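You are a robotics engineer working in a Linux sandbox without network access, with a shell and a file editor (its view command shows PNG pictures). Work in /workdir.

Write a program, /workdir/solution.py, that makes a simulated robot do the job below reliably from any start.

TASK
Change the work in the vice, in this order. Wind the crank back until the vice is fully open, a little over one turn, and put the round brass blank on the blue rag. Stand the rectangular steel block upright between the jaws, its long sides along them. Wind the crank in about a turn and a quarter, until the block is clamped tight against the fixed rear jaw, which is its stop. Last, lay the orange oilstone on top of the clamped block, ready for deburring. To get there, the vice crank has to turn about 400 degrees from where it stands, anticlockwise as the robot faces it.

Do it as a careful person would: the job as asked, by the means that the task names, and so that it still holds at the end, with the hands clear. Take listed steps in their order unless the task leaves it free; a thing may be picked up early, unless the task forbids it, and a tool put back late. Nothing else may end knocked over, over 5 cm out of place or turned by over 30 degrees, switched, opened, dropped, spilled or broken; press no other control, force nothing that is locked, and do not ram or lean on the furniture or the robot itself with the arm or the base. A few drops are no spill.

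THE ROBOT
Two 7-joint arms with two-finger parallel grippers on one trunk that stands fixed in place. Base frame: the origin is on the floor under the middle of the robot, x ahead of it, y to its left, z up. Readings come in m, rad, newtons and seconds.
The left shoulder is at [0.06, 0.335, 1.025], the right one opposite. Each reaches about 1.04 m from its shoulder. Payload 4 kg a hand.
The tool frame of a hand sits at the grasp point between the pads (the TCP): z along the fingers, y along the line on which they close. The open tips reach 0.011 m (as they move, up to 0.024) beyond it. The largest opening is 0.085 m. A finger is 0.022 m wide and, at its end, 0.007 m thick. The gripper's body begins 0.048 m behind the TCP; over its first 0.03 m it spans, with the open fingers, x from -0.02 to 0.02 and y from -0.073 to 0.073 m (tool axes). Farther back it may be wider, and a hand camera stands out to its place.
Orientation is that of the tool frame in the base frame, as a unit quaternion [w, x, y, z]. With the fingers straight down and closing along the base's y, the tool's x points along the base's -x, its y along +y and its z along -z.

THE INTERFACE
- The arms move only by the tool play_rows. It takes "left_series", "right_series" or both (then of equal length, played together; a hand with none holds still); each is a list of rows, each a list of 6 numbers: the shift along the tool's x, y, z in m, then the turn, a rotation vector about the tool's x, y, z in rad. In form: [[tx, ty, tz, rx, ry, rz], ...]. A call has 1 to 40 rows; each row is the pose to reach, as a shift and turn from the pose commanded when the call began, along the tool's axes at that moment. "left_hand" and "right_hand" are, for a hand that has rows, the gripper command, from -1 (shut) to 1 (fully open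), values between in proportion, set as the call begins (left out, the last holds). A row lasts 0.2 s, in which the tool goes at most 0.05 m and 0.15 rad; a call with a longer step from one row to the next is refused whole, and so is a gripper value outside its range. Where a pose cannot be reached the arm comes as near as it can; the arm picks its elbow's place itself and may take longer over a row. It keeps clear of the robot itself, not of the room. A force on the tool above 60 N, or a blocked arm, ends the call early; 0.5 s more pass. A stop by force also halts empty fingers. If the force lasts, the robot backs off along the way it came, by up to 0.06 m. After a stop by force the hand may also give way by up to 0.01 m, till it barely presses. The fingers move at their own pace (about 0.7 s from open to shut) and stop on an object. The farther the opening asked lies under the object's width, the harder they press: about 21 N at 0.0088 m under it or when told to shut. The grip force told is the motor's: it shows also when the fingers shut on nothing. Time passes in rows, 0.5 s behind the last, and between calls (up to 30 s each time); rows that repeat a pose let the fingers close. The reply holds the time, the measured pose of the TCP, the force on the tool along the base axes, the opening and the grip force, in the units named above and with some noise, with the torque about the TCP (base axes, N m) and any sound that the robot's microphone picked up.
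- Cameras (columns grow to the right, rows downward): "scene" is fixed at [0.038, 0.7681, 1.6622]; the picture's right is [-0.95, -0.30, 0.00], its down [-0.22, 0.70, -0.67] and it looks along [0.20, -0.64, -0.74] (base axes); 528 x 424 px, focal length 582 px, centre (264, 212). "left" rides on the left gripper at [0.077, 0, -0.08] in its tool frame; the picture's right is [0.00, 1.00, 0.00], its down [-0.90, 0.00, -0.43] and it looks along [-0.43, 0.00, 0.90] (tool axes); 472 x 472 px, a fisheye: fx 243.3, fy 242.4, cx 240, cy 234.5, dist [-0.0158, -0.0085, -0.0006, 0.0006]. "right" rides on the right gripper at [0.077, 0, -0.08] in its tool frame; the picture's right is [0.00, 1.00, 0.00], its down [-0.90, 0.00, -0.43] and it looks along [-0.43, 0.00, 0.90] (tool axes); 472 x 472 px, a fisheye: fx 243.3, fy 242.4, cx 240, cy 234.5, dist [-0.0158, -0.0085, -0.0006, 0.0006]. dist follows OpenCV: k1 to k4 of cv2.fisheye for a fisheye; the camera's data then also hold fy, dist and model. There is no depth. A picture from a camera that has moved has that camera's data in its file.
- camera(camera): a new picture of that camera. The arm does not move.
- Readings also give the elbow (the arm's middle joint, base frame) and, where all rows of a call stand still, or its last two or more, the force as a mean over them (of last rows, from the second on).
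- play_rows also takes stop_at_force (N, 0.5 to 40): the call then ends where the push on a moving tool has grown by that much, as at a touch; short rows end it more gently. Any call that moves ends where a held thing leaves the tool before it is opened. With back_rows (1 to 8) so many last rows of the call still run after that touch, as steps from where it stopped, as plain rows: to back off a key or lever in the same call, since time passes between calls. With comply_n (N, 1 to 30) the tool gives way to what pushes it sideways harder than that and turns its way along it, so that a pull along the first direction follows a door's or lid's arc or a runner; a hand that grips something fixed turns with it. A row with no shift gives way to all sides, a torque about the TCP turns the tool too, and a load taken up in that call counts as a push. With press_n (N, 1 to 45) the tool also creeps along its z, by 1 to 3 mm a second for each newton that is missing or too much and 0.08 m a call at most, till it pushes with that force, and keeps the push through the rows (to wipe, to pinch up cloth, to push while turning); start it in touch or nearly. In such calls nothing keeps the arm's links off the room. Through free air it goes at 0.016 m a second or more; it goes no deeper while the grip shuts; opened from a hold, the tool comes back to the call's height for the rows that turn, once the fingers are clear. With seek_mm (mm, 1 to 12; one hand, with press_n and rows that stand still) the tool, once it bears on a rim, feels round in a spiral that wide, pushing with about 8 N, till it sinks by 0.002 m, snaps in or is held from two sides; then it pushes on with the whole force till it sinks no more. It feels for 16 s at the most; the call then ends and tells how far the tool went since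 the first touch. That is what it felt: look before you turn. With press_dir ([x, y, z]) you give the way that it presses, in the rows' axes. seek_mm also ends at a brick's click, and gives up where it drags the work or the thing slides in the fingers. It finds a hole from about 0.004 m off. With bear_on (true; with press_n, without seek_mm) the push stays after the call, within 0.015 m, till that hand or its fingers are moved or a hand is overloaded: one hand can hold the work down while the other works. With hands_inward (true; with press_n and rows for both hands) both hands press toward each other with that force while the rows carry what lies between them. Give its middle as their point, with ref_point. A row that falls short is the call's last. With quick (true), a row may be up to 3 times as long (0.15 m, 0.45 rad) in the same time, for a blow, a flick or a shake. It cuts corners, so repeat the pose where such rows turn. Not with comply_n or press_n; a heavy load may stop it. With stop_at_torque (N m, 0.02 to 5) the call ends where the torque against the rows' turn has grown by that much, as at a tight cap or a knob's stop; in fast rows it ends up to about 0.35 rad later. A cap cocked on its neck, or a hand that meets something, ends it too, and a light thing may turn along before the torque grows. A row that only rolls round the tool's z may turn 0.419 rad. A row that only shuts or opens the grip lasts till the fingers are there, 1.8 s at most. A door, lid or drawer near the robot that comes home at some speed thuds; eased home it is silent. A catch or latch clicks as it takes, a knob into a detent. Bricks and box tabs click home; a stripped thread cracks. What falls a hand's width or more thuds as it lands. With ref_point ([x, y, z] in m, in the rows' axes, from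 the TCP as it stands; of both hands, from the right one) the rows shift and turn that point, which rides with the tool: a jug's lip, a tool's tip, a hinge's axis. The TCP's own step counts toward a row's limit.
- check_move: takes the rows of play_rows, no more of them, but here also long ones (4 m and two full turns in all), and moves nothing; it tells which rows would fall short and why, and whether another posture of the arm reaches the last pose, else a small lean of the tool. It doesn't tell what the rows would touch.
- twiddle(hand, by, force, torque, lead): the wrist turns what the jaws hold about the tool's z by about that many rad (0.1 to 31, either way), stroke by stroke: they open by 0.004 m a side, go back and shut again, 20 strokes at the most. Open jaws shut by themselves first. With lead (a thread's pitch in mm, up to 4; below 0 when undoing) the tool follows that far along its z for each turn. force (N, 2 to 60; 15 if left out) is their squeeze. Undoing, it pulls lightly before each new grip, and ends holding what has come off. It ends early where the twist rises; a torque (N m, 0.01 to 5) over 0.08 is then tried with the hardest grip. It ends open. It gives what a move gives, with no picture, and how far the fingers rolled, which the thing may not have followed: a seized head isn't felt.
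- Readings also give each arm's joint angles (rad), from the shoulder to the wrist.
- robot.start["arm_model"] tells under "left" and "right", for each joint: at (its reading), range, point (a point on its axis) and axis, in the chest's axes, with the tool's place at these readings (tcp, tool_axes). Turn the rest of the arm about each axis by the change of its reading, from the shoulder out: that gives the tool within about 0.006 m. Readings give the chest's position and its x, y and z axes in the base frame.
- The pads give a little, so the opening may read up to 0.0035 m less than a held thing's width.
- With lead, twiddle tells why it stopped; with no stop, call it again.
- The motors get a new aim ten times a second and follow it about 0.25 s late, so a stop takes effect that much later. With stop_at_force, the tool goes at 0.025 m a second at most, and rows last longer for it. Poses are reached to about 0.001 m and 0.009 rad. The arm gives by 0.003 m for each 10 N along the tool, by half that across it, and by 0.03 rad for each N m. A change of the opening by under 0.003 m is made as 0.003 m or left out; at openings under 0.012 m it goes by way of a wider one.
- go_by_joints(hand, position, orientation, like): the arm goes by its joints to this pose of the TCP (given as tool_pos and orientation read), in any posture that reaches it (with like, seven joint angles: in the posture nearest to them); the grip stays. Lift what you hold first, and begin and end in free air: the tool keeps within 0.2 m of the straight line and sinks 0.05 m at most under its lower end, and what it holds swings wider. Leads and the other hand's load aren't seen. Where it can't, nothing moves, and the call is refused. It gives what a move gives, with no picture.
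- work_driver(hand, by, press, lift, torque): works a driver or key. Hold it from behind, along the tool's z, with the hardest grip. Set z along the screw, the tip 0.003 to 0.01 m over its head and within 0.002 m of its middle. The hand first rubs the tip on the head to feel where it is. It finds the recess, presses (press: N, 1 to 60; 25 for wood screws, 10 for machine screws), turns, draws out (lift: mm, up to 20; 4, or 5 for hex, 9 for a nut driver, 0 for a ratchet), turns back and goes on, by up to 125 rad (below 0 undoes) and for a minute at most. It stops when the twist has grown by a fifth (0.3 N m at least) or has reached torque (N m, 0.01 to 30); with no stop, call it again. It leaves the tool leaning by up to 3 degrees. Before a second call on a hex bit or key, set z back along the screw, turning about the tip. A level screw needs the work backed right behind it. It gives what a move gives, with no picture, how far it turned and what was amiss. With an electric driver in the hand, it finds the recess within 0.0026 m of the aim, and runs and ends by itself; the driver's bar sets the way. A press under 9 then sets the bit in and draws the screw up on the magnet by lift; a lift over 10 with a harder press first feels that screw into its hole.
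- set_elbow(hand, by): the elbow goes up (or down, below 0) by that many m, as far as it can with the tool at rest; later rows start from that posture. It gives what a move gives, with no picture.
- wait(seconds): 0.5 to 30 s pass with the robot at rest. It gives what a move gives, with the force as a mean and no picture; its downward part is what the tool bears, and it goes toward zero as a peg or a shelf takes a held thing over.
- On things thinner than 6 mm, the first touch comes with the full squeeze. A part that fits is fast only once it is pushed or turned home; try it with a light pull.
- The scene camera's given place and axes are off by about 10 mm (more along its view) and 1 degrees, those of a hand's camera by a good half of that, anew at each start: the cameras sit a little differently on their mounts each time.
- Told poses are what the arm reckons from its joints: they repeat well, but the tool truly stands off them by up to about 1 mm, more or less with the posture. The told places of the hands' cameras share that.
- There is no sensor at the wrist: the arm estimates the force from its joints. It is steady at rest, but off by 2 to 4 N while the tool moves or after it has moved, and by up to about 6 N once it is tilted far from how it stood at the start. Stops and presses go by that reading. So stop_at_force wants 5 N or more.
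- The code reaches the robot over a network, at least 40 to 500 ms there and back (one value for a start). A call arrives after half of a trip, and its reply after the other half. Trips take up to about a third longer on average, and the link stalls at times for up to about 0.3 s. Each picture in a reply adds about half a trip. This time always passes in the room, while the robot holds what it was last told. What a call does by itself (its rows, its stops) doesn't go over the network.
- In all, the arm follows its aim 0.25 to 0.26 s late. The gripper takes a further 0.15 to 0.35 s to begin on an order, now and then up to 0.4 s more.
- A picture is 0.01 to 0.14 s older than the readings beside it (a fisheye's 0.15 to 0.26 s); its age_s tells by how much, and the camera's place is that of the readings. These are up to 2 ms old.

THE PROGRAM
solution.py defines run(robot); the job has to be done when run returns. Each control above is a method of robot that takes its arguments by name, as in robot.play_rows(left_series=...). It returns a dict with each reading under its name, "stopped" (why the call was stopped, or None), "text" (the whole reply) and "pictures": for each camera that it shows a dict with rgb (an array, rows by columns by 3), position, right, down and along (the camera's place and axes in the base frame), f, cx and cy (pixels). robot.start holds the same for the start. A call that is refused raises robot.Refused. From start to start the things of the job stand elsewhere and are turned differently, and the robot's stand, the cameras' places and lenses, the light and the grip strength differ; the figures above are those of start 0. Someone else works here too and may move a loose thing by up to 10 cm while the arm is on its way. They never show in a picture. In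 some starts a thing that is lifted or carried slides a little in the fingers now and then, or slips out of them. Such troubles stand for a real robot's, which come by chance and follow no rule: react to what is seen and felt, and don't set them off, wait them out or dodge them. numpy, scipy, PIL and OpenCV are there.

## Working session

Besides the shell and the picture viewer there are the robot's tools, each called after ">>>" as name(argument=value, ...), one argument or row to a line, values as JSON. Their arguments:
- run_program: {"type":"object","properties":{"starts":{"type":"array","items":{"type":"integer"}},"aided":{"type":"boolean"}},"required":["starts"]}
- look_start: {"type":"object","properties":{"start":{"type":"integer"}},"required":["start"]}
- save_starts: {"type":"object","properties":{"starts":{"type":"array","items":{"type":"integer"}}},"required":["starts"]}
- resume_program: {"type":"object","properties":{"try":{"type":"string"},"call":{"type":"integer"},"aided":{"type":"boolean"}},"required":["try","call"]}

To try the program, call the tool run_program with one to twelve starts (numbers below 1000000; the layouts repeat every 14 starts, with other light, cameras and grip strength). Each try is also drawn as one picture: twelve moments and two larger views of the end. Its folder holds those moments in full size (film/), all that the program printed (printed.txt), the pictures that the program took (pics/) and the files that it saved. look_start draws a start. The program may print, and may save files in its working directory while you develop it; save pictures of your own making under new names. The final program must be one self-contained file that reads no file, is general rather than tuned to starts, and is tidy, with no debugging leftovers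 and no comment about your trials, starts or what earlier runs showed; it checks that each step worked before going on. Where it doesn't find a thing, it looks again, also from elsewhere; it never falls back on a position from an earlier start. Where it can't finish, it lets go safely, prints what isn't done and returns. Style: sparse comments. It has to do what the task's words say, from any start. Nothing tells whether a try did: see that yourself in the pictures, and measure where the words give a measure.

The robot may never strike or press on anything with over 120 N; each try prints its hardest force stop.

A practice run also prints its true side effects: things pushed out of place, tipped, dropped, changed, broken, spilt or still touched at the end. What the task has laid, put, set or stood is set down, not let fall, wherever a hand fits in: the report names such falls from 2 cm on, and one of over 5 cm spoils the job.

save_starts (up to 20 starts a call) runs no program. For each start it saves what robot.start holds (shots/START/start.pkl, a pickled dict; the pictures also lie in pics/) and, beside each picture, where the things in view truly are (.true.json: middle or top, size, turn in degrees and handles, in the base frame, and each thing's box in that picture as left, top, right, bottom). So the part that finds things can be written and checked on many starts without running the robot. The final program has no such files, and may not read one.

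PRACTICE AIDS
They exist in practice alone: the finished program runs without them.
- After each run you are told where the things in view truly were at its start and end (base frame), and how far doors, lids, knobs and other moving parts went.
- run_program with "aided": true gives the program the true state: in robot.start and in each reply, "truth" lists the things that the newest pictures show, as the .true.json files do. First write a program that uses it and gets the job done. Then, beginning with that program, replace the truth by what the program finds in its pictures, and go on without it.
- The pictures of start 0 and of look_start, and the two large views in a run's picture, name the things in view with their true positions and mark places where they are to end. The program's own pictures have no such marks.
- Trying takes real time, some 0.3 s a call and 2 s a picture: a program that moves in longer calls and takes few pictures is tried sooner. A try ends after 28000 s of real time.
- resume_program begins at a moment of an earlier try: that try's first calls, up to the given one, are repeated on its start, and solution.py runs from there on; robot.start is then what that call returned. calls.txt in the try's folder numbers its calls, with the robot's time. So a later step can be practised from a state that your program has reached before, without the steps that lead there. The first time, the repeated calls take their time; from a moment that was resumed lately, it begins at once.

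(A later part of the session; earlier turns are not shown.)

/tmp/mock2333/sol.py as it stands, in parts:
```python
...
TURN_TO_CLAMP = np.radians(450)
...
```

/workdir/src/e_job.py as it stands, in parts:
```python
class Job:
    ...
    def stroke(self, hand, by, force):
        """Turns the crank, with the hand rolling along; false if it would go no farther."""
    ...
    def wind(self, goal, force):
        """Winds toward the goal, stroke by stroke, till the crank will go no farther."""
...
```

```bash
cd /workdir && cat src/b_body.py src/c_vision.py src/d_planning.py
```

```text
class Body:
    """The robot's controls, with what it last read."""

    def __init__(self, robot):
        self.robot, self.state = robot, dict(robot.start)
        chest = shift(*self.state["chest position"])
        chest[:3, :3] = np.array(self.state["chest axes"]).T
        self.arms = {hand: Arm(self.state["arm_model"][hand], chest) for hand in HANDS}
        self.aim = {hand: self.pose(hand) for hand in HANDS}

    def call(self, control, **arguments):
        try:
            reply = getattr(self.robot, control)(**arguments)
        except self.robot.Refused as refusal:
            raise Trouble(f"{control} was refused: {refusal}") from None
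        self.state.update(reply)
        return reply

    def pose(self, hand):
        w, x, y, z = self.state[hand + "_orientation"]
        pose = shift(*self.state[hand + "_tool_pos"])
        pose[:3, :3] = Rotation.from_quat([x, y, z, w]).as_matrix()
        return pose

    def joints(self, hand):
        return np.array(self.state[hand + "_joint angles"])

    def gap(self, hand):
        return self.state[hand + "_finger_gap"]

    def force(self, hand):
        return np.array(self.state[hand + "_wrist_force"])

    def follow(self, hand, poses, **options):
        """Takes the tool through the poses; false if it did not get to the last."""
        for first in range(0, len(poses), 40):
            part = poses[first:first + 40]
            steps = [inv(self.aim[hand]) @ pose for pose in part]
            rows = [np.r_[step[:3, 3], rotvec(step)].tolist() for step in steps]
            reply = self.call("play_rows", **{hand + "_series": rows}, **options)
            if reply["stopped"] or "out of reach" in reply["text"]:
                self.aim[hand] = self.pose(hand)
                return False
            self.aim[hand] = part[-1]
        return True

    def move(self, hand, goal, step=0.03, **options):
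        return self.follow(hand, line(self.aim[hand], goal, step), **options)

    def trim(self, hand, goal):
        """A short move in free air that also makes up for the arm's sag."""
        self.aim[hand] = self.pose(hand)
        return self.move(hand, goal, 0.01)

    def set_gap(self, hand, gap):
        command = float(np.clip(2 * gap / WIDEST - 1, -1, 1))
        self.call("play_rows", **{hand + "_series": [[0.0] * 6], hand + "_hand": command})
        return self.gap(hand)

    def swing(self, hand, goal, posture):
        x, y, z, w = Rotation.from_matrix(goal[:3, :3]).as_quat().tolist()
        reply = self.call("go_by_joints", hand=hand, position=goal[:3, 3].tolist(),
                          orientation=[w, x, y, z], like=posture.tolist())
        self.aim[hand] = self.pose(hand) if reply["stopped"] else goal
        if reply["stopped"]:
            raise Trouble(f"the {hand} arm was stopped on its way")

    def picture(self, camera):
        return View(self.call("camera", camera=camera)["pictures"][camera], camera, self)

    def solids(self, hand, posture):
        """The parts of the robot that this hand has to keep clear of, with the other arm in that posture."""
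        tool, points, _ = self.arms[other(hand)].forward(posture)
        columns = [rod(arm.shoulder - (0, 0, 0.3), arm.shoulder, 0.06) for arm in self.arms.values()]
        return columns + [box(np.eye(4), *corners) for corners in TRUNK] + [
            rod(points[1], points[3], 0.06), rod(points[3], points[5], 0.06), rod(points[5], tool[:3, 3], 0.11)]


class View:
    def __init__(self, picture, camera, body):
        self.picture, self.camera = picture, camera
        self.tool = body.pose(camera) if camera in HANDS else None
        self.gap = body.gap(camera) if camera in HANDS else None


class Scene:
    """What is known of the bench."""

    def __init__(self):
        self.vice = None
        self.crank = TURN_TO_OPEN
        self.things = {}
        self.rag = None

    def furniture(self):
        return [box(self.vice, *corners) for corners in (BENCH,) + FIXTURES] + vice_solids(self.vice, self.crank)

    def solids(self, without=()):
        loose = [thing for name, thing in self.things.items() if name not in without]
        return self.furniture() + loose + ([] if "crank" in without else crank_solids(self.vice, self.crank))

    def crank_grip(self, angle, roll, pitch):
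        """The tool holding the crank's handle from above, rolled about it and pitched along it."""
        handle = self.vice @ shift(CRANK_GRIP, 0, CRANK_AXIS) @ turn(x=angle) @ shift(z=CRANK_RADIUS)
        return handle @ turn(x=roll - angle) @ turn(y=pitch) @ DOWN @ shift(z=-CRANK_DEPTH)

    def follow_crank(self, tool):
        """Takes the crank's angle from the tool that holds its handle."""
        _, y, z = apply(inv(self.vice) @ tool, (0, 0, CRANK_DEPTH))
        self.crank += wrap(np.arctan2(-y, z - CRANK_AXIS) - self.crank)


HOVER, RETREAT, RELEASE = 0.09, 0.07, 0.014
CRANK_HOVER, CRANK_DEPTH = 0.06, 0.007

Stroke = namedtuple("Stroke", "cost roll pitch turn")
Grip = namedtuple("Grip", "cost width opening pose held")
Transfer = namedtuple("Transfer", "hand grip way place")


def grips(thing):
    """Ways to hold the thing, the best first."""
    top = shift(*thing.pose[:3, 3]) @ shift(z=thing.height() / 2)
    level = [k for k in range(3) if abs(thing.pose[2, k]) < 0.55]
    choices = []
    for k, flip, pitch, roll, depth, aside, play in product(
            level, (0, np.pi), np.radians(np.arange(-60, 61, 10)), (0, -0.15, 0.15, -0.3, 0.3),
            (0.032, 0.021, 0.017, 0.013), (0, -0.13, 0.13, -0.26, 0.26), (0.024, 0.012)):
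        if thing.size[k] < WIDEST - 0.012 and depth < thing.height():
            cost = (0.6 * (thing.size[k] > 0.06) + 1.0 * (thing.axis not in (None, k)) + 1.2 * abs(pitch) ** 0.7
                    + 6 * abs(roll) + 50 * max(0, 0.024 - depth) + 3 * abs(aside) + 30 * (0.024 - play))
            choices.append((cost, k, flip, pitch, roll, depth, aside, play))
    for cost, k, flip, pitch, roll, depth, aside, play in sorted(choices):
        width, length = thing.size[k], thing.size[level].sum() - thing.size[k]
        across = turn(z=np.arctan2(thing.pose[1, k], thing.pose[0, k]) - np.pi / 2 + flip)
        pads = top @ across @ shift(aside * length, 0, 0.011 - depth) @ turn(y=pitch)
        tool = DOWN @ shift(z=0.011 - fingertip(width))
        yield Grip(cost, width, min(width + play, WIDEST), pads @ turn(x=roll) @ tool,
                   thing.at(inv(pads @ tool) @ thing.pose))


def within(solids, point, distance):
    return [solid for solid in solids if solid.distance(point) < distance]


def cramp(room, wanted=0.008):
    return np.inf if room < 0.0005 else max(0, 1 - room / wanted) ** 2 * 2


def strain(arm, postures):
    """A cost for postures near a joint's end, or with the upper arm upright or the wrist straight."""
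    postures = np.array(postures)
    margin = np.minimum(postures - arm.low, arm.high - postures).min()
    return 2 * max(0, 0.1 - margin) + 3 * max(0, 0.15 - postures[:, 1].min()) + 4 * max(0, 0.45 - postures[:, 5].min())


def carry(grip, place, delay, solids):
    """A way from the grip to just over the place that keeps low, and turns only after that part of it."""
    load = np.vstack([hand_balls(grip.width), placed(grip.held.pose, grip.held.balls())])
    turning = shift(*delay * (place - grip.pose)[:3, 3]) @ grip.pose
    flat = [grip.pose] + (line(grip.pose, turning, 0.02) if delay else []) + line(turning, place, 0.02)
    balls, rises = np.array([placed(pose, load) for pose in flat]), np.arange(0.02, 0.16, 0.012)
    near = [solid for solid in solids if solid.distance(balls[..., :3]).min() < 0.2]
    index = np.arange(len(flat))
    wanted = np.minimum(0.005 + 0.003 * np.minimum(index, index[::-1]), 0.015)
    needed = np.full(len(flat), np.inf)
    for rise in rises:
        left = np.flatnonzero(np.isinf(needed))
        if len(left):
            free = left[clearance(balls[left] + (0, 0, rise, 0), near) > wanted[left]]
            needed[free] = [flat[k][2, 3] + rise + 0.008 for k in free]
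    if np.isinf(needed).any():
        return None
    heights = np.max(needed - 0.015 * np.maximum(np.abs(index - index[:, None]) - 1, 0), axis=1)
    raised = [shift(z=height - pose[2, 3]) @ pose for pose, height in zip(flat, heights)]
    if np.any(clearance(np.array([placed(pose, load) for pose in raised]), near) < 0.7 * wanted):
        return None
    return line(grip.pose, raised[0], 0.015) + raised[1:]


class Planner:
    def __init__(self, body, scene):
        self.body, self.scene = body, scene
        self.rest = {hand: self.parking(hand) for hand in HANDS}

    def solids(self, hand, without=()):
        """What the hand has to keep clear of once the other one is parked."""
        parked = self.body.arms[other(hand)].posture(self.rest[other(hand)])
        return self.scene.solids(without) + self.body.solids(hand, parked)

    def route(self, hand, goal):
        """Postures through which the arm gets to the goal by its joints, drawn up where it needs room."""
        arm, gap = self.body.arms[hand], self.body.gap(hand)
        solids = self.scene.solids() + self.body.solids(hand, self.body.joints(other(hand)))
        start, end = self.body.joints(hand), arm.posture(goal)
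        shoulder = np.eye(7)[1]
        most, best = -0.018, None
        for first, second in sorted(product((0, 0.1, 0.2, 0.35, 0.5), repeat=2), key=sum):
            stops = [start] + [posture - by * shoulder for posture, by in ((start, first), (end, second)) if by] + [end]
            path = np.vstack([np.linspace(a, b, 2 + int(np.abs(b - a)[:6].max() / 0.04 + abs(b - a)[6] / 0.2))
                              for a, b in zip(stops, stops[1:])])
            balls = np.array([arm.balls(posture, gap) for posture in path])
            room = clearance(balls, solids)
            gone = np.r_[0, np.cumsum(np.linalg.norm(np.diff(balls, axis=0), axis=-1).max(1))]
            wanted = np.minimum(room[0] + 0.3 * gone, room[-1] + 0.3 * (gone[-1] - gone))
            spare = np.min(room - np.minimum(wanted - 0.004, 0.035))
            if spare > most:
                most, best = spare, stops
            if spare >= 0:
                break
        if best is None:
            raise Trouble(f"the {hand} arm has no free way")
        return best

    def parking(self, hand):
        arm, solids = self.body.arms[hand], self.scene.furniture()
        choices = []
        for bearing in np.sign(arm.shoulder[1]) * np.radians(np.arange(0, 91, 15)):
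            pose = shift(*arm.shoulder) @ turn(z=bearing) @ shift(0.27, 0, 0.2) @ turn(z=np.pi) @ DOWN
            posture = arm.posture(pose)
            room = clearance(arm.balls(posture, WIDEST), solids)
            away = np.linalg.norm((pose - self.scene.vice)[:2, 3])
            choices.append((3 * min(room, 0.12) + min(away, 0.6) - 0.01 * abs(bearing), pose))
        return max(choices, key=lambda pair: pair[0])[1]

    def viewpoint(self, hand, target, distance, unlike=(), variety=1.0):
        """A pose from which the hand's camera sees the target well, unlike the given poses."""
        arm, solids, now = self.body.arms[hand], self.solids(hand), self.body.joints(hand)
        sights = [(0, 0)] + list(product((0.3, 0.55), np.radians(np.arange(0, 360, 45))))
        choices = []
        for (lean, side), yaw in product(sights, np.radians(np.arange(0, 360, 30))):
            sight = shift(*target) @ turn(z=side) @ turn(y=lean) @ turn(z=yaw - side) @ DOWN @ shift(z=-distance)
            pose = sight @ turn(y=0.15) @ shift(*-CAMERA_PLACE)
            posture = arm.posture(pose)
            if posture is not None:
                novelty = min([np.linalg.norm(sight[:3, 3] - apply(seen, CAMERA_PLACE)) / distance
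                               + 0.3 * min(apart(pose, seen)[1], 1.6) for seen in unlike], default=0)
                cost = lean + 0.08 * np.abs(posture - now).sum() + strain(arm, [posture]) - 2 * variety * novelty
                choices.append((cost, pose, posture))
        for _, pose, posture in sorted(choices, key=lambda choice: choice[0]):
            ray = np.linspace(apply(pose, CAMERA_PLACE), target, 12)[:-3]
            if (clearance(arm.balls(posture, WIDEST), solids) > 0.04
                    and clearance(np.c_[ray, np.zeros(len(ray))], solids) > 0.01):
                return pose
        return None

    def stroke(self, hand, angle, sense, near=None, from_above=False):
        """The best stroke of the crank from this angle, in a posture near the given one."""
        arm, handle = self.body.arms[hand], self.scene.crank_grip(angle, 0, 0)[:3, 3]
        solids = within(self.solids(hand, ["crank"]), handle, 0.4)
        best = Stroke(np.inf, 0, 0, 0)
        for pitch, roll in product((-0.08, 0.05, 0.2), np.radians(np.arange(-40, 41, 5))):
            worst, last = abs(pitch + 0.08), near
            if from_above and arm.posture(self.scene.crank_grip(angle, roll, pitch) @ shift(z=-CRANK_HOVER)) is None:
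                continue
            for by in sense * np.radians(np.arange(0, 51, 10)):
                posture = arm.posture(self.scene.crank_grip(angle + by, roll + by, pitch))
                if posture is None or abs(roll + by) > 0.7 or (last is not None and abs(posture - last)[6] > 1.5):
                    break
                room = clearance(arm.balls(posture, CRANK_OPENING), solids + crank_solids(self.scene.vice, angle + by)[1:])
                worst, last = max(worst, abs(pitch + 0.08) + strain(arm, [posture]) + cramp(room, 0.016)), posture
                if worst - 1.75 > best.cost:
                    break
                if by:
                    best = min(best, Stroke(worst - 2 * abs(by) + 0.4 * abs(roll + by / 2), roll, pitch, by))
        return best

    def crank_hand(self, hands):
        costs = [max(self.stroke(hand, angle, 1).cost for angle in np.radians(np.arange(0, 360, 45))) for hand in hands]
        if not np.isfinite(min(costs)):
            raise Trouble("neither hand can turn the crank")
        return hands[np.argmin(costs)]

    def transfer(self, hands, name, goals):
        """The best way to bring the thing to one of the goals, which come as (cost, pose)."""
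        thing = self.scene.things[name]
        solids = {hand: self.solids(hand, [name]) for hand in hands}
        close = within(self.scene.solids([name]), thing.pose[:3, 3], 0.13)
        least, best = np.inf, None
        for grip in grips(thing):
            if grip.cost + 0.5 > least:
                break
            fingers = np.vstack([hand_balls(grip.width), hand_balls(grip.opening)])
            if grip.cost + 0.5 + cramp(clearance(placed(grip.pose, fingers), close), 0.007) >= least:
                continue
            approach = [grip.pose @ shift(z=-back) for back in (HOVER, 0.06, 0.03, 0.015, 0)]
            for rank, hand in enumerate(hands):
                arm = self.body.arms[hand]
                over = arm.posture(approach[0])
                if over is None:
                    continue
                room = clearance(np.array([placed(pose, fingers) for pose in approach]), solids[hand])
                cost = (grip.cost + 0.3 * rank + 0.03 * np.abs(over - self.body.joints(hand)).sum()
                        + cramp(room.min(), 0.007)
                        + cramp(min(room[0], clearance(arm.link_balls(over), solids[hand])) - 0.008, 0.02))
                postures = cost + 0.2 < least and arm.track(over, approach)
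                for extra, goal in goals if postures else ():
                    place = goal @ inv(grip.held.pose)
                    more, way = self.delivery(arm, postures, grip, place, solids[hand], least - cost - extra)
                    if cost + extra + more < least:
                        least, best = cost + extra + more, Transfer(hand, grip, way, place)
        return best

    def delivery(self, arm, postures, grip, place, solids, budget):
        """What it costs to carry the held thing on to the place, and the way there."""
        there = arm.posture(place) if place[2, 2] < -0.45 else None
        if there is None:
            return np.inf, None
        cost = 0.05 * np.abs(there - postures[-1]).sum() + strain(arm, postures + [there])
        retreat = [place @ shift(z=-back) for back in (0, 0.02, 0.045, RETREAT)]
        if cost < budget:
            fingers = np.vstack([hand_balls(grip.width), hand_balls(grip.width + RELEASE)])
            cost += cramp(clearance(np.array([placed(pose, fingers) for pose in retreat]), solids).min(), 0.005)
        for delay in (0, 0.4) if cost < budget and arm.track(there, retreat) else ():
            way = carry(grip, place, delay, solids)
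            track = way and arm.track(postures[-1], way + retreat)
            if track:
                room = clearance(np.array([arm.link_balls(posture) for posture in track]), solids).min()
                if room > 0.012:
                    climb = max(pose[2, 3] for pose in way) - max(grip.pose[2, 3], place[2, 3])
                    return cost + cramp(room - 0.008, 0.02) + strain(arm, track) + 8 * max(0, climb - 0.07), way
        return np.inf, None
```

```bash
cd /workdir && cat src/e_job.py dev/aided.py dev/log.py dev/build.py dev/mock.py dev/truth.py
```

```text
class Job:
    def __init__(self, robot):
        self.body, self.scene = Body(robot), Scene()
        self.planner, self.eyes = None, Eyes(self.scene)
        self.hands = list(HANDS)
        self.parked = set()

    # Moving about

    def travel(self, hand, goal):
        arm = self.body.arms[hand]
        stops = self.planner.route(hand, goal)
        legs = [posture for a, b in zip(stops, stops[1:])
                for posture in np.linspace(a, b, 2 + int(np.abs(b - a)[:6].max() / 0.8))[1:]]
        for posture in legs[:-1]:
            self.body.swing(hand, arm.forward(posture)[0], posture)
        self.body.swing(hand, goal, legs[-1])
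        self.parked.discard(hand)

    def park(self, hand):
        if hand not in self.parked:
            self.travel(hand, self.planner.rest[hand])
            self.parked.add(hand)

    def use(self, hand):
        """Makes this the working hand, with the other one out of its way."""
        self.park(other(hand))
        self.hands.sort(key=lambda each: each != hand)

    def back_off(self, hand, distance=RETREAT):
        self.body.move(hand, self.body.aim[hand] @ shift(z=-distance), 0.015)

    def reach(self, hand, goal, force=8):
        return self.body.move(hand, goal, 0.005, stop_at_force=force)

    # Looking

    def picture(self, hand):
        self.body.call("wait", seconds=0.5)
        return self.body.picture(hand)

    def look_at(self, target, distance=0.22, unlike=()):
        for hand in list(self.hands):
            if self.planner.viewpoint(hand, target, distance) is not None:
                self.use(hand)
                self.travel(hand, self.planner.viewpoint(hand, target, distance, [view.tool for view in unlike]))
                self.body.set_gap(hand, WIDEST)
                return [self.body.picture(hand)]
        return []

    def survey(self):
        self.scene.vice = self.eyes.spot_vice([View(picture, camera, self.body)
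                                               for camera, picture in self.body.state["pictures"].items()])
        self.planner = Planner(self.body, self.scene)
        views = []
        middle = apply(self.scene.vice, (-0.04, 0, 0.04))
        for hand in sorted(HANDS, key=lambda each: -np.linalg.norm(self.body.arms[each].shoulder - middle)):
            self.use(hand)
            own = []
            for distance in (0.24, 0.2, 0.22, 0.2, 0.22):
                pose = self.planner.viewpoint(hand, middle, distance, [view.tool for view in own], 2.0)
                if pose is not None:
                    self.travel(hand, pose)
                    own.append(self.picture(hand))
            if len(own) < 3:
                self.hands.remove(hand)
            views += own
        self.eyes.measure_vice(views)
        for x, y in ((0.16, 0.03), (0.33, 0.0), (0.04, 0.22)):
            views += self.look_at(apply(self.scene.vice, (x, y, 0)), 0.28)
        self.eyes.take_stock(views)

    def locate(self, name):
        views = self.look_at(self.scene.things[name].pose[:3, 3])
        if not self.eyes.find(name, views):
            raise Trouble(f"the {name} is not to be seen")

    # The crank

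    def next_stroke(self, hand, sense, near=None, from_above=False):
        """A stroke of the crank from where it stands, and the tool's pose at its beginning."""
        stroke = self.planner.stroke(hand, self.scene.crank, sense, near, from_above)
        if not stroke.turn:
            raise Trouble("the crank is out of reach")
        return stroke.turn, self.scene.crank_grip(self.scene.crank, stroke.roll, stroke.pitch)

    def stroke(self, hand, by, force):
        """Turns the crank, with the hand rolling along; false if it would go no farther."""
        axis, count = self.scene.vice @ shift(z=CRANK_AXIS), int(np.ceil(abs(by) / 0.06))
        start = inv(axis) @ self.body.pose(hand)
        arc = [axis @ turn(x=by * part / count) @ start for part in range(1, count + 1)]
        self.body.follow(hand, arc, stop_at_force=force)
        self.scene.follow_crank(self.body.pose(hand))
        return not self.body.state["stopped"]

    def wind(self, goal, force):
        """Winds toward the goal, stroke by stroke, till the crank will go no farther."""
        hand = self.planner.crank_hand(self.hands)
        self.use(hand)
        sense = np.sign(goal - self.scene.crank)
        by, grip = self.next_stroke(hand, sense, from_above=True)
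        self.travel(hand, grip @ shift(z=-CRANK_HOVER))
        self.body.set_gap(hand, CRANK_OPENING)
        if not self.reach(hand, grip):
            raise Trouble("the crank is in the way")
        while sense * (self.scene.crank - goal) < 0.9:
            if abs(self.body.set_gap(hand, 0) - CRANK_THICKNESS) > 0.005:
                raise Trouble("the handle is not in the fingers")
            free = self.stroke(hand, by, force)
            if not free and sense > 0:
                for more in (10, 10):
                    self.stroke(hand, 0.2, more)
            self.body.set_gap(hand, CRANK_OPENING)
            if not free:
                break
            by, grip = self.next_stroke(hand, sense, self.body.joints(hand))
            self.body.move(hand, grip)
        self.body.move(hand, self.next_stroke(hand, -sense, self.body.joints(hand), True)[1])
        self.back_off(hand, CRANK_HOVER)

    # Loose things

    def places(self, name):
        """Where the thing may be set down, as (cost, pose)."""
        vice, things = self.scene.vice, self.scene.things
        if name == "blank":
            middle = np.r_[self.scene.rag.mean(0), vice[2, 3] + 0.003 + things[name].height() / 2]
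            posture = things[name].pose.copy()
            posture[:3, 3] = 0
            return [(0, shift(*middle) @ turn(z=yaw) @ posture) for yaw in np.radians(np.arange(0, 360, 30))]
        if name == "block":
            middle = vice @ shift(z=BED + BLOCK[2] / 2) @ turn(z=np.pi / 2)
            return [(0, middle @ turn(z=yaw) @ turn(x=roll)) for yaw, roll in product((0, np.pi), repeat=2)]
        middle = shift(z=(BLOCK[2] + STONE[2]) / 2) @ things["block"].pose
        return [(0, middle @ turn(z=yaw) @ turn(x=roll)) for yaw, roll in product((0, np.pi), repeat=2)]

    def in_place(self, name):
        pose = self.scene.things[name].pose
        return any(np.linalg.norm(pose[:3, 3] - place[:3, 3]) < (0.06 if name == "blank" else 0.012)
                   for _, place in self.places(name))

    def hover(self, name):
        """Brings a hand over the thing, where it has just been seen to be."""
        for _ in range(5):
            plan = self.planner.transfer(self.hands, name, self.places(name))
            if plan is None:
                raise Trouble(f"the {name} is out of reach")
            distance, angle = apart(self.body.pose(plan.hand), plan.grip.pose @ shift(z=-HOVER))
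            if _ and distance < 0.012 and angle < 0.12:
                return plan
            self.use(plan.hand)
            self.travel(plan.hand, plan.grip.pose @ shift(z=-HOVER))
            self.body.set_gap(plan.hand, WIDEST)
            if not self.eyes.find(name, [self.body.picture(plan.hand)]):
                self.locate(name)
        raise Trouble(f"the {name} does not keep still")

    def holds(self, plan):
        return abs(self.body.gap(plan.hand) - plan.grip.width) < 0.005

    def pick_and_place(self, name):
        plan = self.hover(name)
        hand = plan.hand
        self.body.move(hand, plan.grip.pose @ shift(z=-HOVER))
        self.body.set_gap(hand, plan.grip.opening)
        if self.reach(hand, plan.grip.pose) and self.eyes.confirm(name, self.picture(hand)):
            self.body.set_gap(hand, 0)
            if self.holds(plan) and self.body.follow(hand, plan.way) and self.holds(plan):
                self.eyes.confirm(name, self.picture(hand))
                self.body.trim(hand, plan.way[-1])
                self.reach(hand, shift(z=0.008) @ plan.place, TOUCH[name]) and self.body.move(
                    hand, shift(z=-0.006) @ plan.place, 0.0015, stop_at_force=TOUCH[name])
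            self.scene.things[name] = plan.grip.held.at(self.body.pose(hand) @ plan.grip.held.pose)
            self.body.set_gap(hand, plan.grip.width + RELEASE)
        self.back_off(hand)

    def bring(self, name):
        for _ in range(6):
            self.pick_and_place(name)
            self.locate(name)
            if self.in_place(name):
                return
        raise Trouble(f"the {name} would not stay in its place")

    def run(self):
        self.survey()
        self.wind(0, 22)
        if abs(self.scene.crank) > 0.15:
            raise Trouble('not open')
        self.bring("blank")
        self.bring("block")
        self.wind(TURN_TO_CLAMP, 30)
        self.locate("block")
        self.bring("stone")
        for hand in HANDS:
            self.park(hand)


TOUCH = {"blank": 7, "block": 12, "stone": 6}


def run(robot):
    Job(robot).run()


# ---------------------------------------------------------------- dev: perception from the truth
TRUE = {}
NAMES = {"blank": "short brass blank", "block": "milled steel block", "stone": "oilstone", "tin": "scrap tin"}


def true_solid(name):
    t = TRUE[NAMES[name]]
    pose = shift(*t["centre"]) @ turn(z=np.radians(t["yaw"]))
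    if name == "blank":
        return Solid(pose, BLANK, 1)
    if name == "tin":
        return Solid(pose, TIN, 2)
    if t["tilt"] > 10:
        print("TILTED", t)
    return Solid(pose, BLOCK if name == "block" else STONE)


class Eyes:
    def __init__(self, scene):
        self.scene = scene

    def spot_vice(self, views):
        j = TRUE["vice jaws"]
        return shift(j["top"][0], j["top"][1], 0.86) @ turn(z=np.radians(j["yaw"] + 90))

    def measure_vice(self, views):
        pass

    def take_stock(self, views):
        for name in NAMES:
            self.find(name, views)
        self.scene.rag = np.array(TRUE["blue rag"]["corners"])[:, :2]

    def find(self, name, views):
        if NAMES[name] not in TRUE:
            return False
        self.scene.things[name] = true_solid(name)
        return True

    def confirm(self, name, view):
        return True


# ---------------------------------------------------------------- dev: logging
import pickle
import time
import traceback
TRUE = globals().get("TRUE", {})
LOG = open("log.txt", "w")
SHOTS = [0]


def note(*words):
    print(*words, file=LOG, flush=True)


def absorb(reply):
    for t in reply.get("truth") or []:
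        old = TRUE.get(t["name"])
        if old and "centre" in t and "moves" not in t and np.linalg.norm(np.subtract(old["centre"], t["centre"])) > 0.003:
            note("   truth:", t["name"], old["centre"], old.get("yaw"), "->", t["centre"], t.get("yaw"), t.get("tilt"))
        TRUE[t["name"]] = t


_call, _init, _view = Body.call, Body.__init__, View.__init__


def call(self, control, **arguments):
    self.count += 1
    reply = _call(self, control, **arguments)
    absorb(reply)
    hand = arguments.get("hand") or next((h for h in HANDS if h + "_series" in arguments), None)
    brief = {k: (len(v) if k.endswith("series") else round(v, 2) if isinstance(v, float) else v) for k, v in arguments.items() if k not in ("like", "position", "orientation", "hand")}
    extra = [l for l in reply["text"].split("\n") if not l.startswith(("left_", "right_", "chest", "clock", "truth", "left joints", "right joints", "stopped"))] if control != "camera" else ""
    note(self.count, self.state["clock"], control, brief, *(("p", self.state[hand + "_tool_pos"], "F", self.state[hand + "_wrist_force"], "gap", self.gap(hand)) if hand else ()),
         "crank %s" % TRUE.get("vice crank", {}).get("now") if TRUE else "", (reply["stopped"] or "")[:70], str(extra)[:200] if extra else "")
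    return reply


def init(self, robot):
    self.count = 0
    absorb(robot.start)
    _init(self, robot)


def view(self, picture, camera, body):
    _view(self, picture, camera, body)
    stack = [f.name for f in traceback.extract_stack() if f.name not in ("view", "picture", "wrapped", "<listcomp>", "<module>", "run")]
    pickle.dump(dict(pic=picture, cam=camera, tool=self.tool, gap=self.gap, truth=dict(TRUE), tag=stack[-4:], call=body.count), open("shot%03d.pkl" % SHOTS[0], "wb"))
    note("   shot", SHOTS[0], camera, stack[-3:])
    SHOTS[0] += 1


Body.call, Body.__init__, View.__init__ = call, init, view


def trace(cls, names):
    for name in names:
        def wrapped(self, *a, _f=getattr(cls, name), _n=name, **k):
            t = time.process_time()
            label = [x if isinstance(x, (str, int)) else round(x, 2) for x in a if isinstance(x, (str, int, float))]
            if cls is Job:
                note(">", _n, *label)
            try:
                out = _f(self, *a, **k)
            except Trouble as e:
                note("!", _n, e)
                raise
            t = time.process_time() - t
            if _n == "transfer" and out:
                note("   plan", out.hand, out.grip.width, "open", round(out.grip.opening, 3), "tilt", np.round(np.degrees(np.arccos([-out.grip.pose[2, 2] * .99999, -out.place[2, 2] * .99999]))),
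                     "dz", round(out.grip.pose[2, 3] - self.scene.things[a[1]].pose[2, 3], 4), "way", len(out.way), "cost %.2f" % out.grip.cost, "%.1fs" % t)
            elif _n == "crank_hand":
                note("   crank", out, "%.1fs" % t)
            elif _n == "stroke":
                note("   angle %.1f" % np.degrees(self.scene.crank), "tool z", (self.body.pose(a[0])[:3, 2] @ self.scene.vice[:3, :3]).round(2))
            elif cls is not Job and t > 1.5:
                note("   slow", _n, "%.1fs" % t)
            return out
        setattr(cls, name, wrapped)


trace(Job, [n for n in ("survey", "locate", "wind", "stroke", "hover", "pick_and_place", "bring", "park") if hasattr(Job, n)])
trace(Planner, ["transfer", "crank_hand", "route", "viewpoint"])
import sys, glob
parts = sorted(glob.glob('/workdir/src/*.py')) + ['/workdir/dev/%s.py' % a for a in sys.argv[1:] if not a.endswith('.py')]
out = next((a for a in sys.argv[1:] if a.endswith('.py')), '/workdir/solution.py')
open(out, 'w').write(''.join(open(p).read() for p in parts))
"""kinematic stand-in for the robot, for trying the planner"""
import sys, os, pickle, copy, time, traceback, numpy as np
sys.path.insert(0, '/workdir/dev')
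from truth import things
from scipy.spatial.transform import Rotation as Rot
class Mock:
    class Refused(Exception): pass
    def __init__(s, G, n, moved=None):
        s.G = G; s.start = pickle.load(open(f'/workdir/shots/{n}/start.pkl', 'rb')); s.th = things(n)
        s.th.setdefault('scrap tin', None)
        j = s.th['vice jaws']; s.vice = G.shift(j['top'][0], j['top'][1], 0.86) @ G.turn(z=np.radians(j['yaw'] + 90))
        if s.th['scrap tin'] is None: s.th['scrap tin'] = dict(name='scrap tin', centre=list(G.apply(s.vice, (0.278, -0.05, 0.03))), yaw=0, tilt=0)
        if moved: moved(s)
        s.start['truth'] = copy.deepcopy(list(s.th.values())); s.st = {k: v for k, v in s.start.items() if k not in ('truth', 'pictures')}
        ch = G.shift(*s.st['chest position']); s.arms = {h: G.Arm(s.st['arm_model'][h], ch) for h in G.HANDS}
        s.q = {h: np.array(s.st[h + '_joint angles']) for h in G.HANDS}; s.held = None; s.crank = np.radians(399.6); s.oncrank = False
        s.worst = {}
    def rep(s, stopped=None):
        for h in s.q:
            P = s.arms[h].forward(s.q[h])[0]; x, y, z, w = Rot.from_matrix(P[:3, :3]).as_quat()
            s.st.update({h + '_tool_pos': P[:3, 3].round(4).tolist(), h + '_orientation': [w, x, y, z], h + '_joint angles': s.q[h].tolist()})
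            if s.held and s.held[0] == h:
                T = P @ s.held[2]; s.th[s.held[1]].update(centre=T[:3, 3].round(4).tolist(), yaw=round(np.degrees(s.G.heading(T)), 1))
        return {**s.st, 'stopped': stopped, 'text': '', 'truth': copy.deepcopy(list(s.th.values()))}
    def wait(s, seconds): return s.rep()
    def camera(s, camera): return {**s.rep(), 'pictures': {camera: None}}
    def go_by_joints(s, hand, position, orientation, like):
        w, x, y, z = orientation; P = s.G.shift(*position); P[:3, :3] = Rot.from_quat([x, y, z, w]).as_matrix()
        s.q[hand] = s.arms[hand].converge(np.array(like), P); return s.rep()
    def play_rows(s, **a):
        G = s.G; h = 'left' if 'left_series' in a else 'right'; arm = s.arms[h]; P0 = arm.forward(s.q[h])[0]
        if h + '_hand' in a:
            gap = 0.0425 * (1 + a[h + '_hand']); s.held = None; s.oncrank = False
            if gap < 0.005:
                for n, w in (('short brass blank', 0.05), ('milled steel block', 0.04), ('oilstone', 0.028)):
                    T = G.shift(*s.th[n]['centre']) @ G.turn(z=np.radians(s.th[n]['yaw']))
                    if np.linalg.norm(T[:3, 3] - P0[:3, 3]) < 0.045:
                        gap = 0.07 if 'block' in n and abs(T[:3, 0] @ P0[:3, 1]) > 0.7 else w; s.held = h, n, G.inv(P0) @ T
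                if not s.held: gap = 0.0195; s.oncrank = True
            s.st[h + '_finger_gap'] = gap
        last = P0; assert 1 <= len(a[h + '_series']) <= 40
        for r in a[h + '_series']:
            P = P0 @ G.nudge(r); d, an = G.apart(last, P); assert d < 0.05 and an < 0.15, (d, an)
            if s.oncrank:
                s.crank += G.rotvec(P @ G.inv(last)) @ s.vice[:3, 0]
                if s.crank < 0 or s.crank > np.radians(440): s.crank = np.clip(s.crank, 0, np.radians(440)); return s.rep('force')
            q = arm.converge(s.q[h], P); last = P
            if q is None or np.any(q < arm.low - 0.04) or np.any(q > arm.high + 0.04): print('   LIMIT', h, None if q is None else q.round(2)); return s.rep()
            s.q[h] = q
        return s.rep()
def load():
    import types
    os.makedirs('/tmp/mock%d' % os.getpid(), exist_ok=True); os.chdir('/tmp/mock%d' % os.getpid())
    os.system('python3 /workdir/dev/build.py aided log sol.py')
    G = types.ModuleType('sol'); exec(compile(open('sol.py').read(), os.getcwd() + '/sol.py', 'exec'), G.__dict__); return G
if __name__ == '__main__':
    for n in map(int, sys.argv[1:]):
        G = load(); t = time.time()
        try: G.run(Mock(G, n))
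        except Exception: traceback.print_exc(limit=-3)
        print('==', n, '%.0fs' % (time.time() - t), os.getcwd()); sys.stdout.flush()
        os.system("grep -E 'plan|crank (left|right)|slow|^!' log.txt | uniq -w 48; grep -c shot log.txt; grep -c go_by log.txt")
import json, numpy as np
def things(s):
    th={}
    for c in ['scene','right','left']:
        for t in json.load(open(f'/workdir/shots/{s}/pics/000_{c}.true.json'))['things']:
            th[t['name']]=t
    return th
def vice_frame(s):
    th=things(s%14); j=th['vice jaws']; a=np.radians(j['yaw']+90)
    R=np.array([[np.cos(a),-np.sin(a),0],[np.sin(a),np.cos(a),0],[0,0,1]])
    return R,np.array([j['top'][0],j['top'][1],0.86])
```

```bash
cd /workdir && python3 - <<'E'
import re
p='dev/log.py'; s=open(p).read()
s=s.replace('''if old and "centre" in t and "moves" not in t and''','''if old and "centre" in t and "moves" not in t and "offcut" not in t["name"] and''')
open(p,'w').write(s)
p='src/e_job.py'; s=open(p).read()
s=s.replace('''            if not free and sense > 0:
                for more in (10, 10):
                    self.stroke(hand, 0.2, more)
''','')
s=s.replace("self.wind(TURN_TO_CLAMP, 30)","self.wind(TURN_TO_CLAMP, 22)")
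open(p,'w').write(s)
E
python3 dev/build.py aided log; ls runs/010_start2 | head -50; cat dev/sheet.py; cat dev/ba0.py; cat dev/geo.py
```

```text
calls.txt
film
film.png
log.txt
pics
printed.txt
shot000.pkl
shot001.pkl
shot002.pkl
shot003.pkl
shot004.pkl
shot005.pkl
shot006.pkl
shot007.pkl
shot008.pkl
shot009.pkl
shot010.pkl
shot011.pkl
shot012.pkl
shot013.pkl
shot014.pkl
shot015.pkl
shot016.pkl
shot017.pkl
shot018.pkl
shot019.pkl
shot020.pkl
shot021.pkl
shot022.pkl
shot023.pkl
shot024.pkl
shot025.pkl
shot026.pkl
shot027.pkl
shot028.pkl
shot029.pkl
shot030.pkl
shot031.pkl
shot032.pkl
shot033.pkl
shot034.pkl
solution.py
import sys,cv2,numpy as np,glob
def sheet(files,out,cols=4,size=None):
    ims=[cv2.imread(f) for f in files]
    h,w=ims[0].shape[:2]
    if size: w,h=size,int(h*size/w)
    ims=[cv2.resize(i,(w,h),interpolation=cv2.INTER_AREA if w<i.shape[1] else cv2.INTER_CUBIC) for i in ims]
    for k,i in enumerate(ims): cv2.putText(i,str(k),(5,25),0,0.8,(0,255,255),2)
    while len(ims)%cols: ims.append(np.zeros_like(ims[0]))
    cv2.imwrite(out,np.vstack([np.hstack(ims[r:r+cols]) for r in range(0,len(ims),cols)]))
if __name__=='__main__':
    sheet(sys.argv[4:],sys.argv[1],int(sys.argv[2]),int(sys.argv[3]))
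import pickle,glob,cv2,numpy as np,sys
from scipy.spatial.transform import Rotation as Rot
from scipy.optimize import least_squares
def load(run):
    return [pickle.load(open(f,'rb')) for f in sorted(glob.glob(f'{run}/shot*.pkl'))]
class Cam:
    def __init__(s,pic,fix=None):
        s.pic=pic;s.rgb=pic['rgb'];s.p0=np.array(pic['position']);R=np.array([pic['right'],pic['down'],pic['along']]).T
        u,_,vt=np.linalg.svd(R);s.R0=u@vt
        s.f=np.array([pic['f'],pic.get('fy',pic['f'])]);s.c=np.array([pic['cx'],pic['cy']]);s.k=np.array(pic['dist'])
        s.set(np.zeros(6) if fix is None else fix)
    def set(s,x):
        s.p=s.p0+s.R0@x[:3];s.R=s.R0@Rot.from_rotvec(x[3:6]).as_matrix()
    def proj(s,P):
        q=(P-s.p)@s.R;r=np.hypot(q[...,0],q[...,1])+1e-12;t=np.arctan2(r,q[...,2]);t2=t*t;k=s.k
        d=t*(1+t2*(k[0]+t2*(k[1]+t2*(k[2]+t2*k[3]))))
        return q[...,:2]*(d/r)[...,None]*s.f+s.c
    def local(s,uv):
        m=(np.array(uv,float)-s.c)/s.f;d=np.linalg.norm(m,axis=-1)+1e-12;t=d.copy();k=s.k
        for _ in range(8):
            t2=t*t;t=d/(1+t2*(k[0]+t2*(k[1]+t2*(k[2]+t2*k[3]))))
        return np.concatenate([m*(np.sin(t)/d)[...,None],np.cos(t)[...,None]],-1)
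    def ray(s,uv): return s.local(uv)@s.R.T
    def onz(s,uv,z):
        d=s.ray(uv);return s.p+d*((z-s.p[2])/d[...,2])[...,None]
if __name__=='__main__':
    S=load(sys.argv[1])
    for s in S:
        p,R=s['pose'];c=Cam(s['pic']);print(np.round(R.T@(c.p-p),4),np.round(Rot.from_matrix(R.T@c.R).as_rotvec(),4))
    cams=[Cam(s['pic']) for s in S]
    sift=cv2.SIFT_create(contrastThreshold=0.015)
    F=[]
    for c in cams:
        g=cv2.cvtColor(c.rgb,cv2.COLOR_RGB2GRAY);m=np.zeros_like(g);cv2.circle(m,(240,235),250,255,-1);m[370:]=0;m[265:,:160]=0;m[265:,315:]=0
        k,d=sift.detectAndCompute(g,m);F.append((c.local(np.array([x.pt for x in k])),d))
    M=[]
    bf=cv2.BFMatcher()
    for i in range(len(cams)):
        for j in range(i):
            if np.linalg.norm(cams[i].p-cams[j].p)<0.03: continue
            for a,b in bf.knnMatch(F[i][1],F[j][1],k=2):
                if a.distance<0.72*b.distance: M.append((i,j,*F[i][0][a.queryIdx],*F[j][0][a.trainIdx]))
    M=np.array(M);I=M[:,0].astype(int);J=M[:,1].astype(int);print(len(M))
    def res(x):
        for c in cams:c.set(x)
        P=np.array([c.p for c in cams]);R=np.array([c.R for c in cams])
        a=np.einsum('nij,nj->ni',R[I],M[:,2:5]);b=np.einsum('nij,nj->ni',R[J],M[:,5:8]);t=P[I]-P[J];t/=np.linalg.norm(t,axis=1)[:,None]
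        n1=np.cross(t,a);n2=np.cross(t,b)
        return 243*np.sum(n1*b,1)/np.sqrt(np.sum(n1**2,1)+np.sum(n2**2,1))
    x=np.zeros(6)
    for fs in [3,1,0.5]:
        r=least_squares(res,x,loss='cauchy',f_scale=fs,x_scale=0.01);x=r.x;print(np.round(x,5),np.median(abs(r.fun)),np.mean(abs(r.fun)<1))
    np.save(sys.argv[1]+'/fix.npy',x)
from ba0 import *
from truth import *
RT=np.array([[0,-0.903,-0.4297],[1,0,0],[0,-0.4297,0.903]])
def cams_of(run,x):
    S=load(run);out=[]
    for s in S:
        c=Cam(s['pic']);c.p0=s['pose'][0]+c.R0@RT.T@np.array([0.077,0,-0.08]);c.c=c.c-x[6];c.set(x);out.append(c)
    return out
def ortho(c,Rv,o,z,ur,vr,res):
    U,V=np.meshgrid(np.arange(*ur,res),np.arange(*vr,res),indexing='ij')
    P=np.stack([U,V,np.full_like(U,z)],-1)@Rv.T+o
    uv=c.proj(P).astype(np.float32)
    return cv2.remap(c.rgb,uv[...,0],uv[...,1],cv2.INTER_CUBIC)
def grid(im,ur,vr,res,step=0.01):
    im=im.copy()
    for u in np.arange(np.ceil(ur[0]/step)*step,ur[1],step):
        y=int(round((u-ur[0])/res));cv2.line(im,(0,y),(8,y),(255,255,0));cv2.putText(im,'%d'%round(u*1000),(9,y+4),0,0.35,(255,255,0))
        for v in np.arange(np.ceil(vr[0]/step)*step,vr[1],step):
            cv2.circle(im,(int(round((v-vr[0])/res)),y),1,(255,0,0),-1)
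    for v in np.arange(np.ceil(vr[0]/step)*step,vr[1],step):
        x=int(round((v-vr[0])/res));cv2.putText(im,'%d'%round(v*1000),(x-8,12),0,0.35,(255,255,0))
    return im
if __name__=='__main__':
    cams=cams_of('../runs/002_start4',np.load('../runs/002_start4/fix1.npy'));Rv,o=vice_frame(4)
    ur=(-0.21,0.10);vr=(-0.08,0.08);res=0.0003
    ims=[]
    for z,ks in [(0.012,[2,3,5,13]),(0.045,[0,1,5,13]),(0.08,[0,1,2,3,5,13])]:
        ims.append(grid(np.mean([ortho(cams[k],Rv,o,z,ur,vr,res) for k in ks],0).astype(np.uint8),ur,vr,res))
    cv2.imwrite('s.png',np.hstack(ims)[...,::-1])
```

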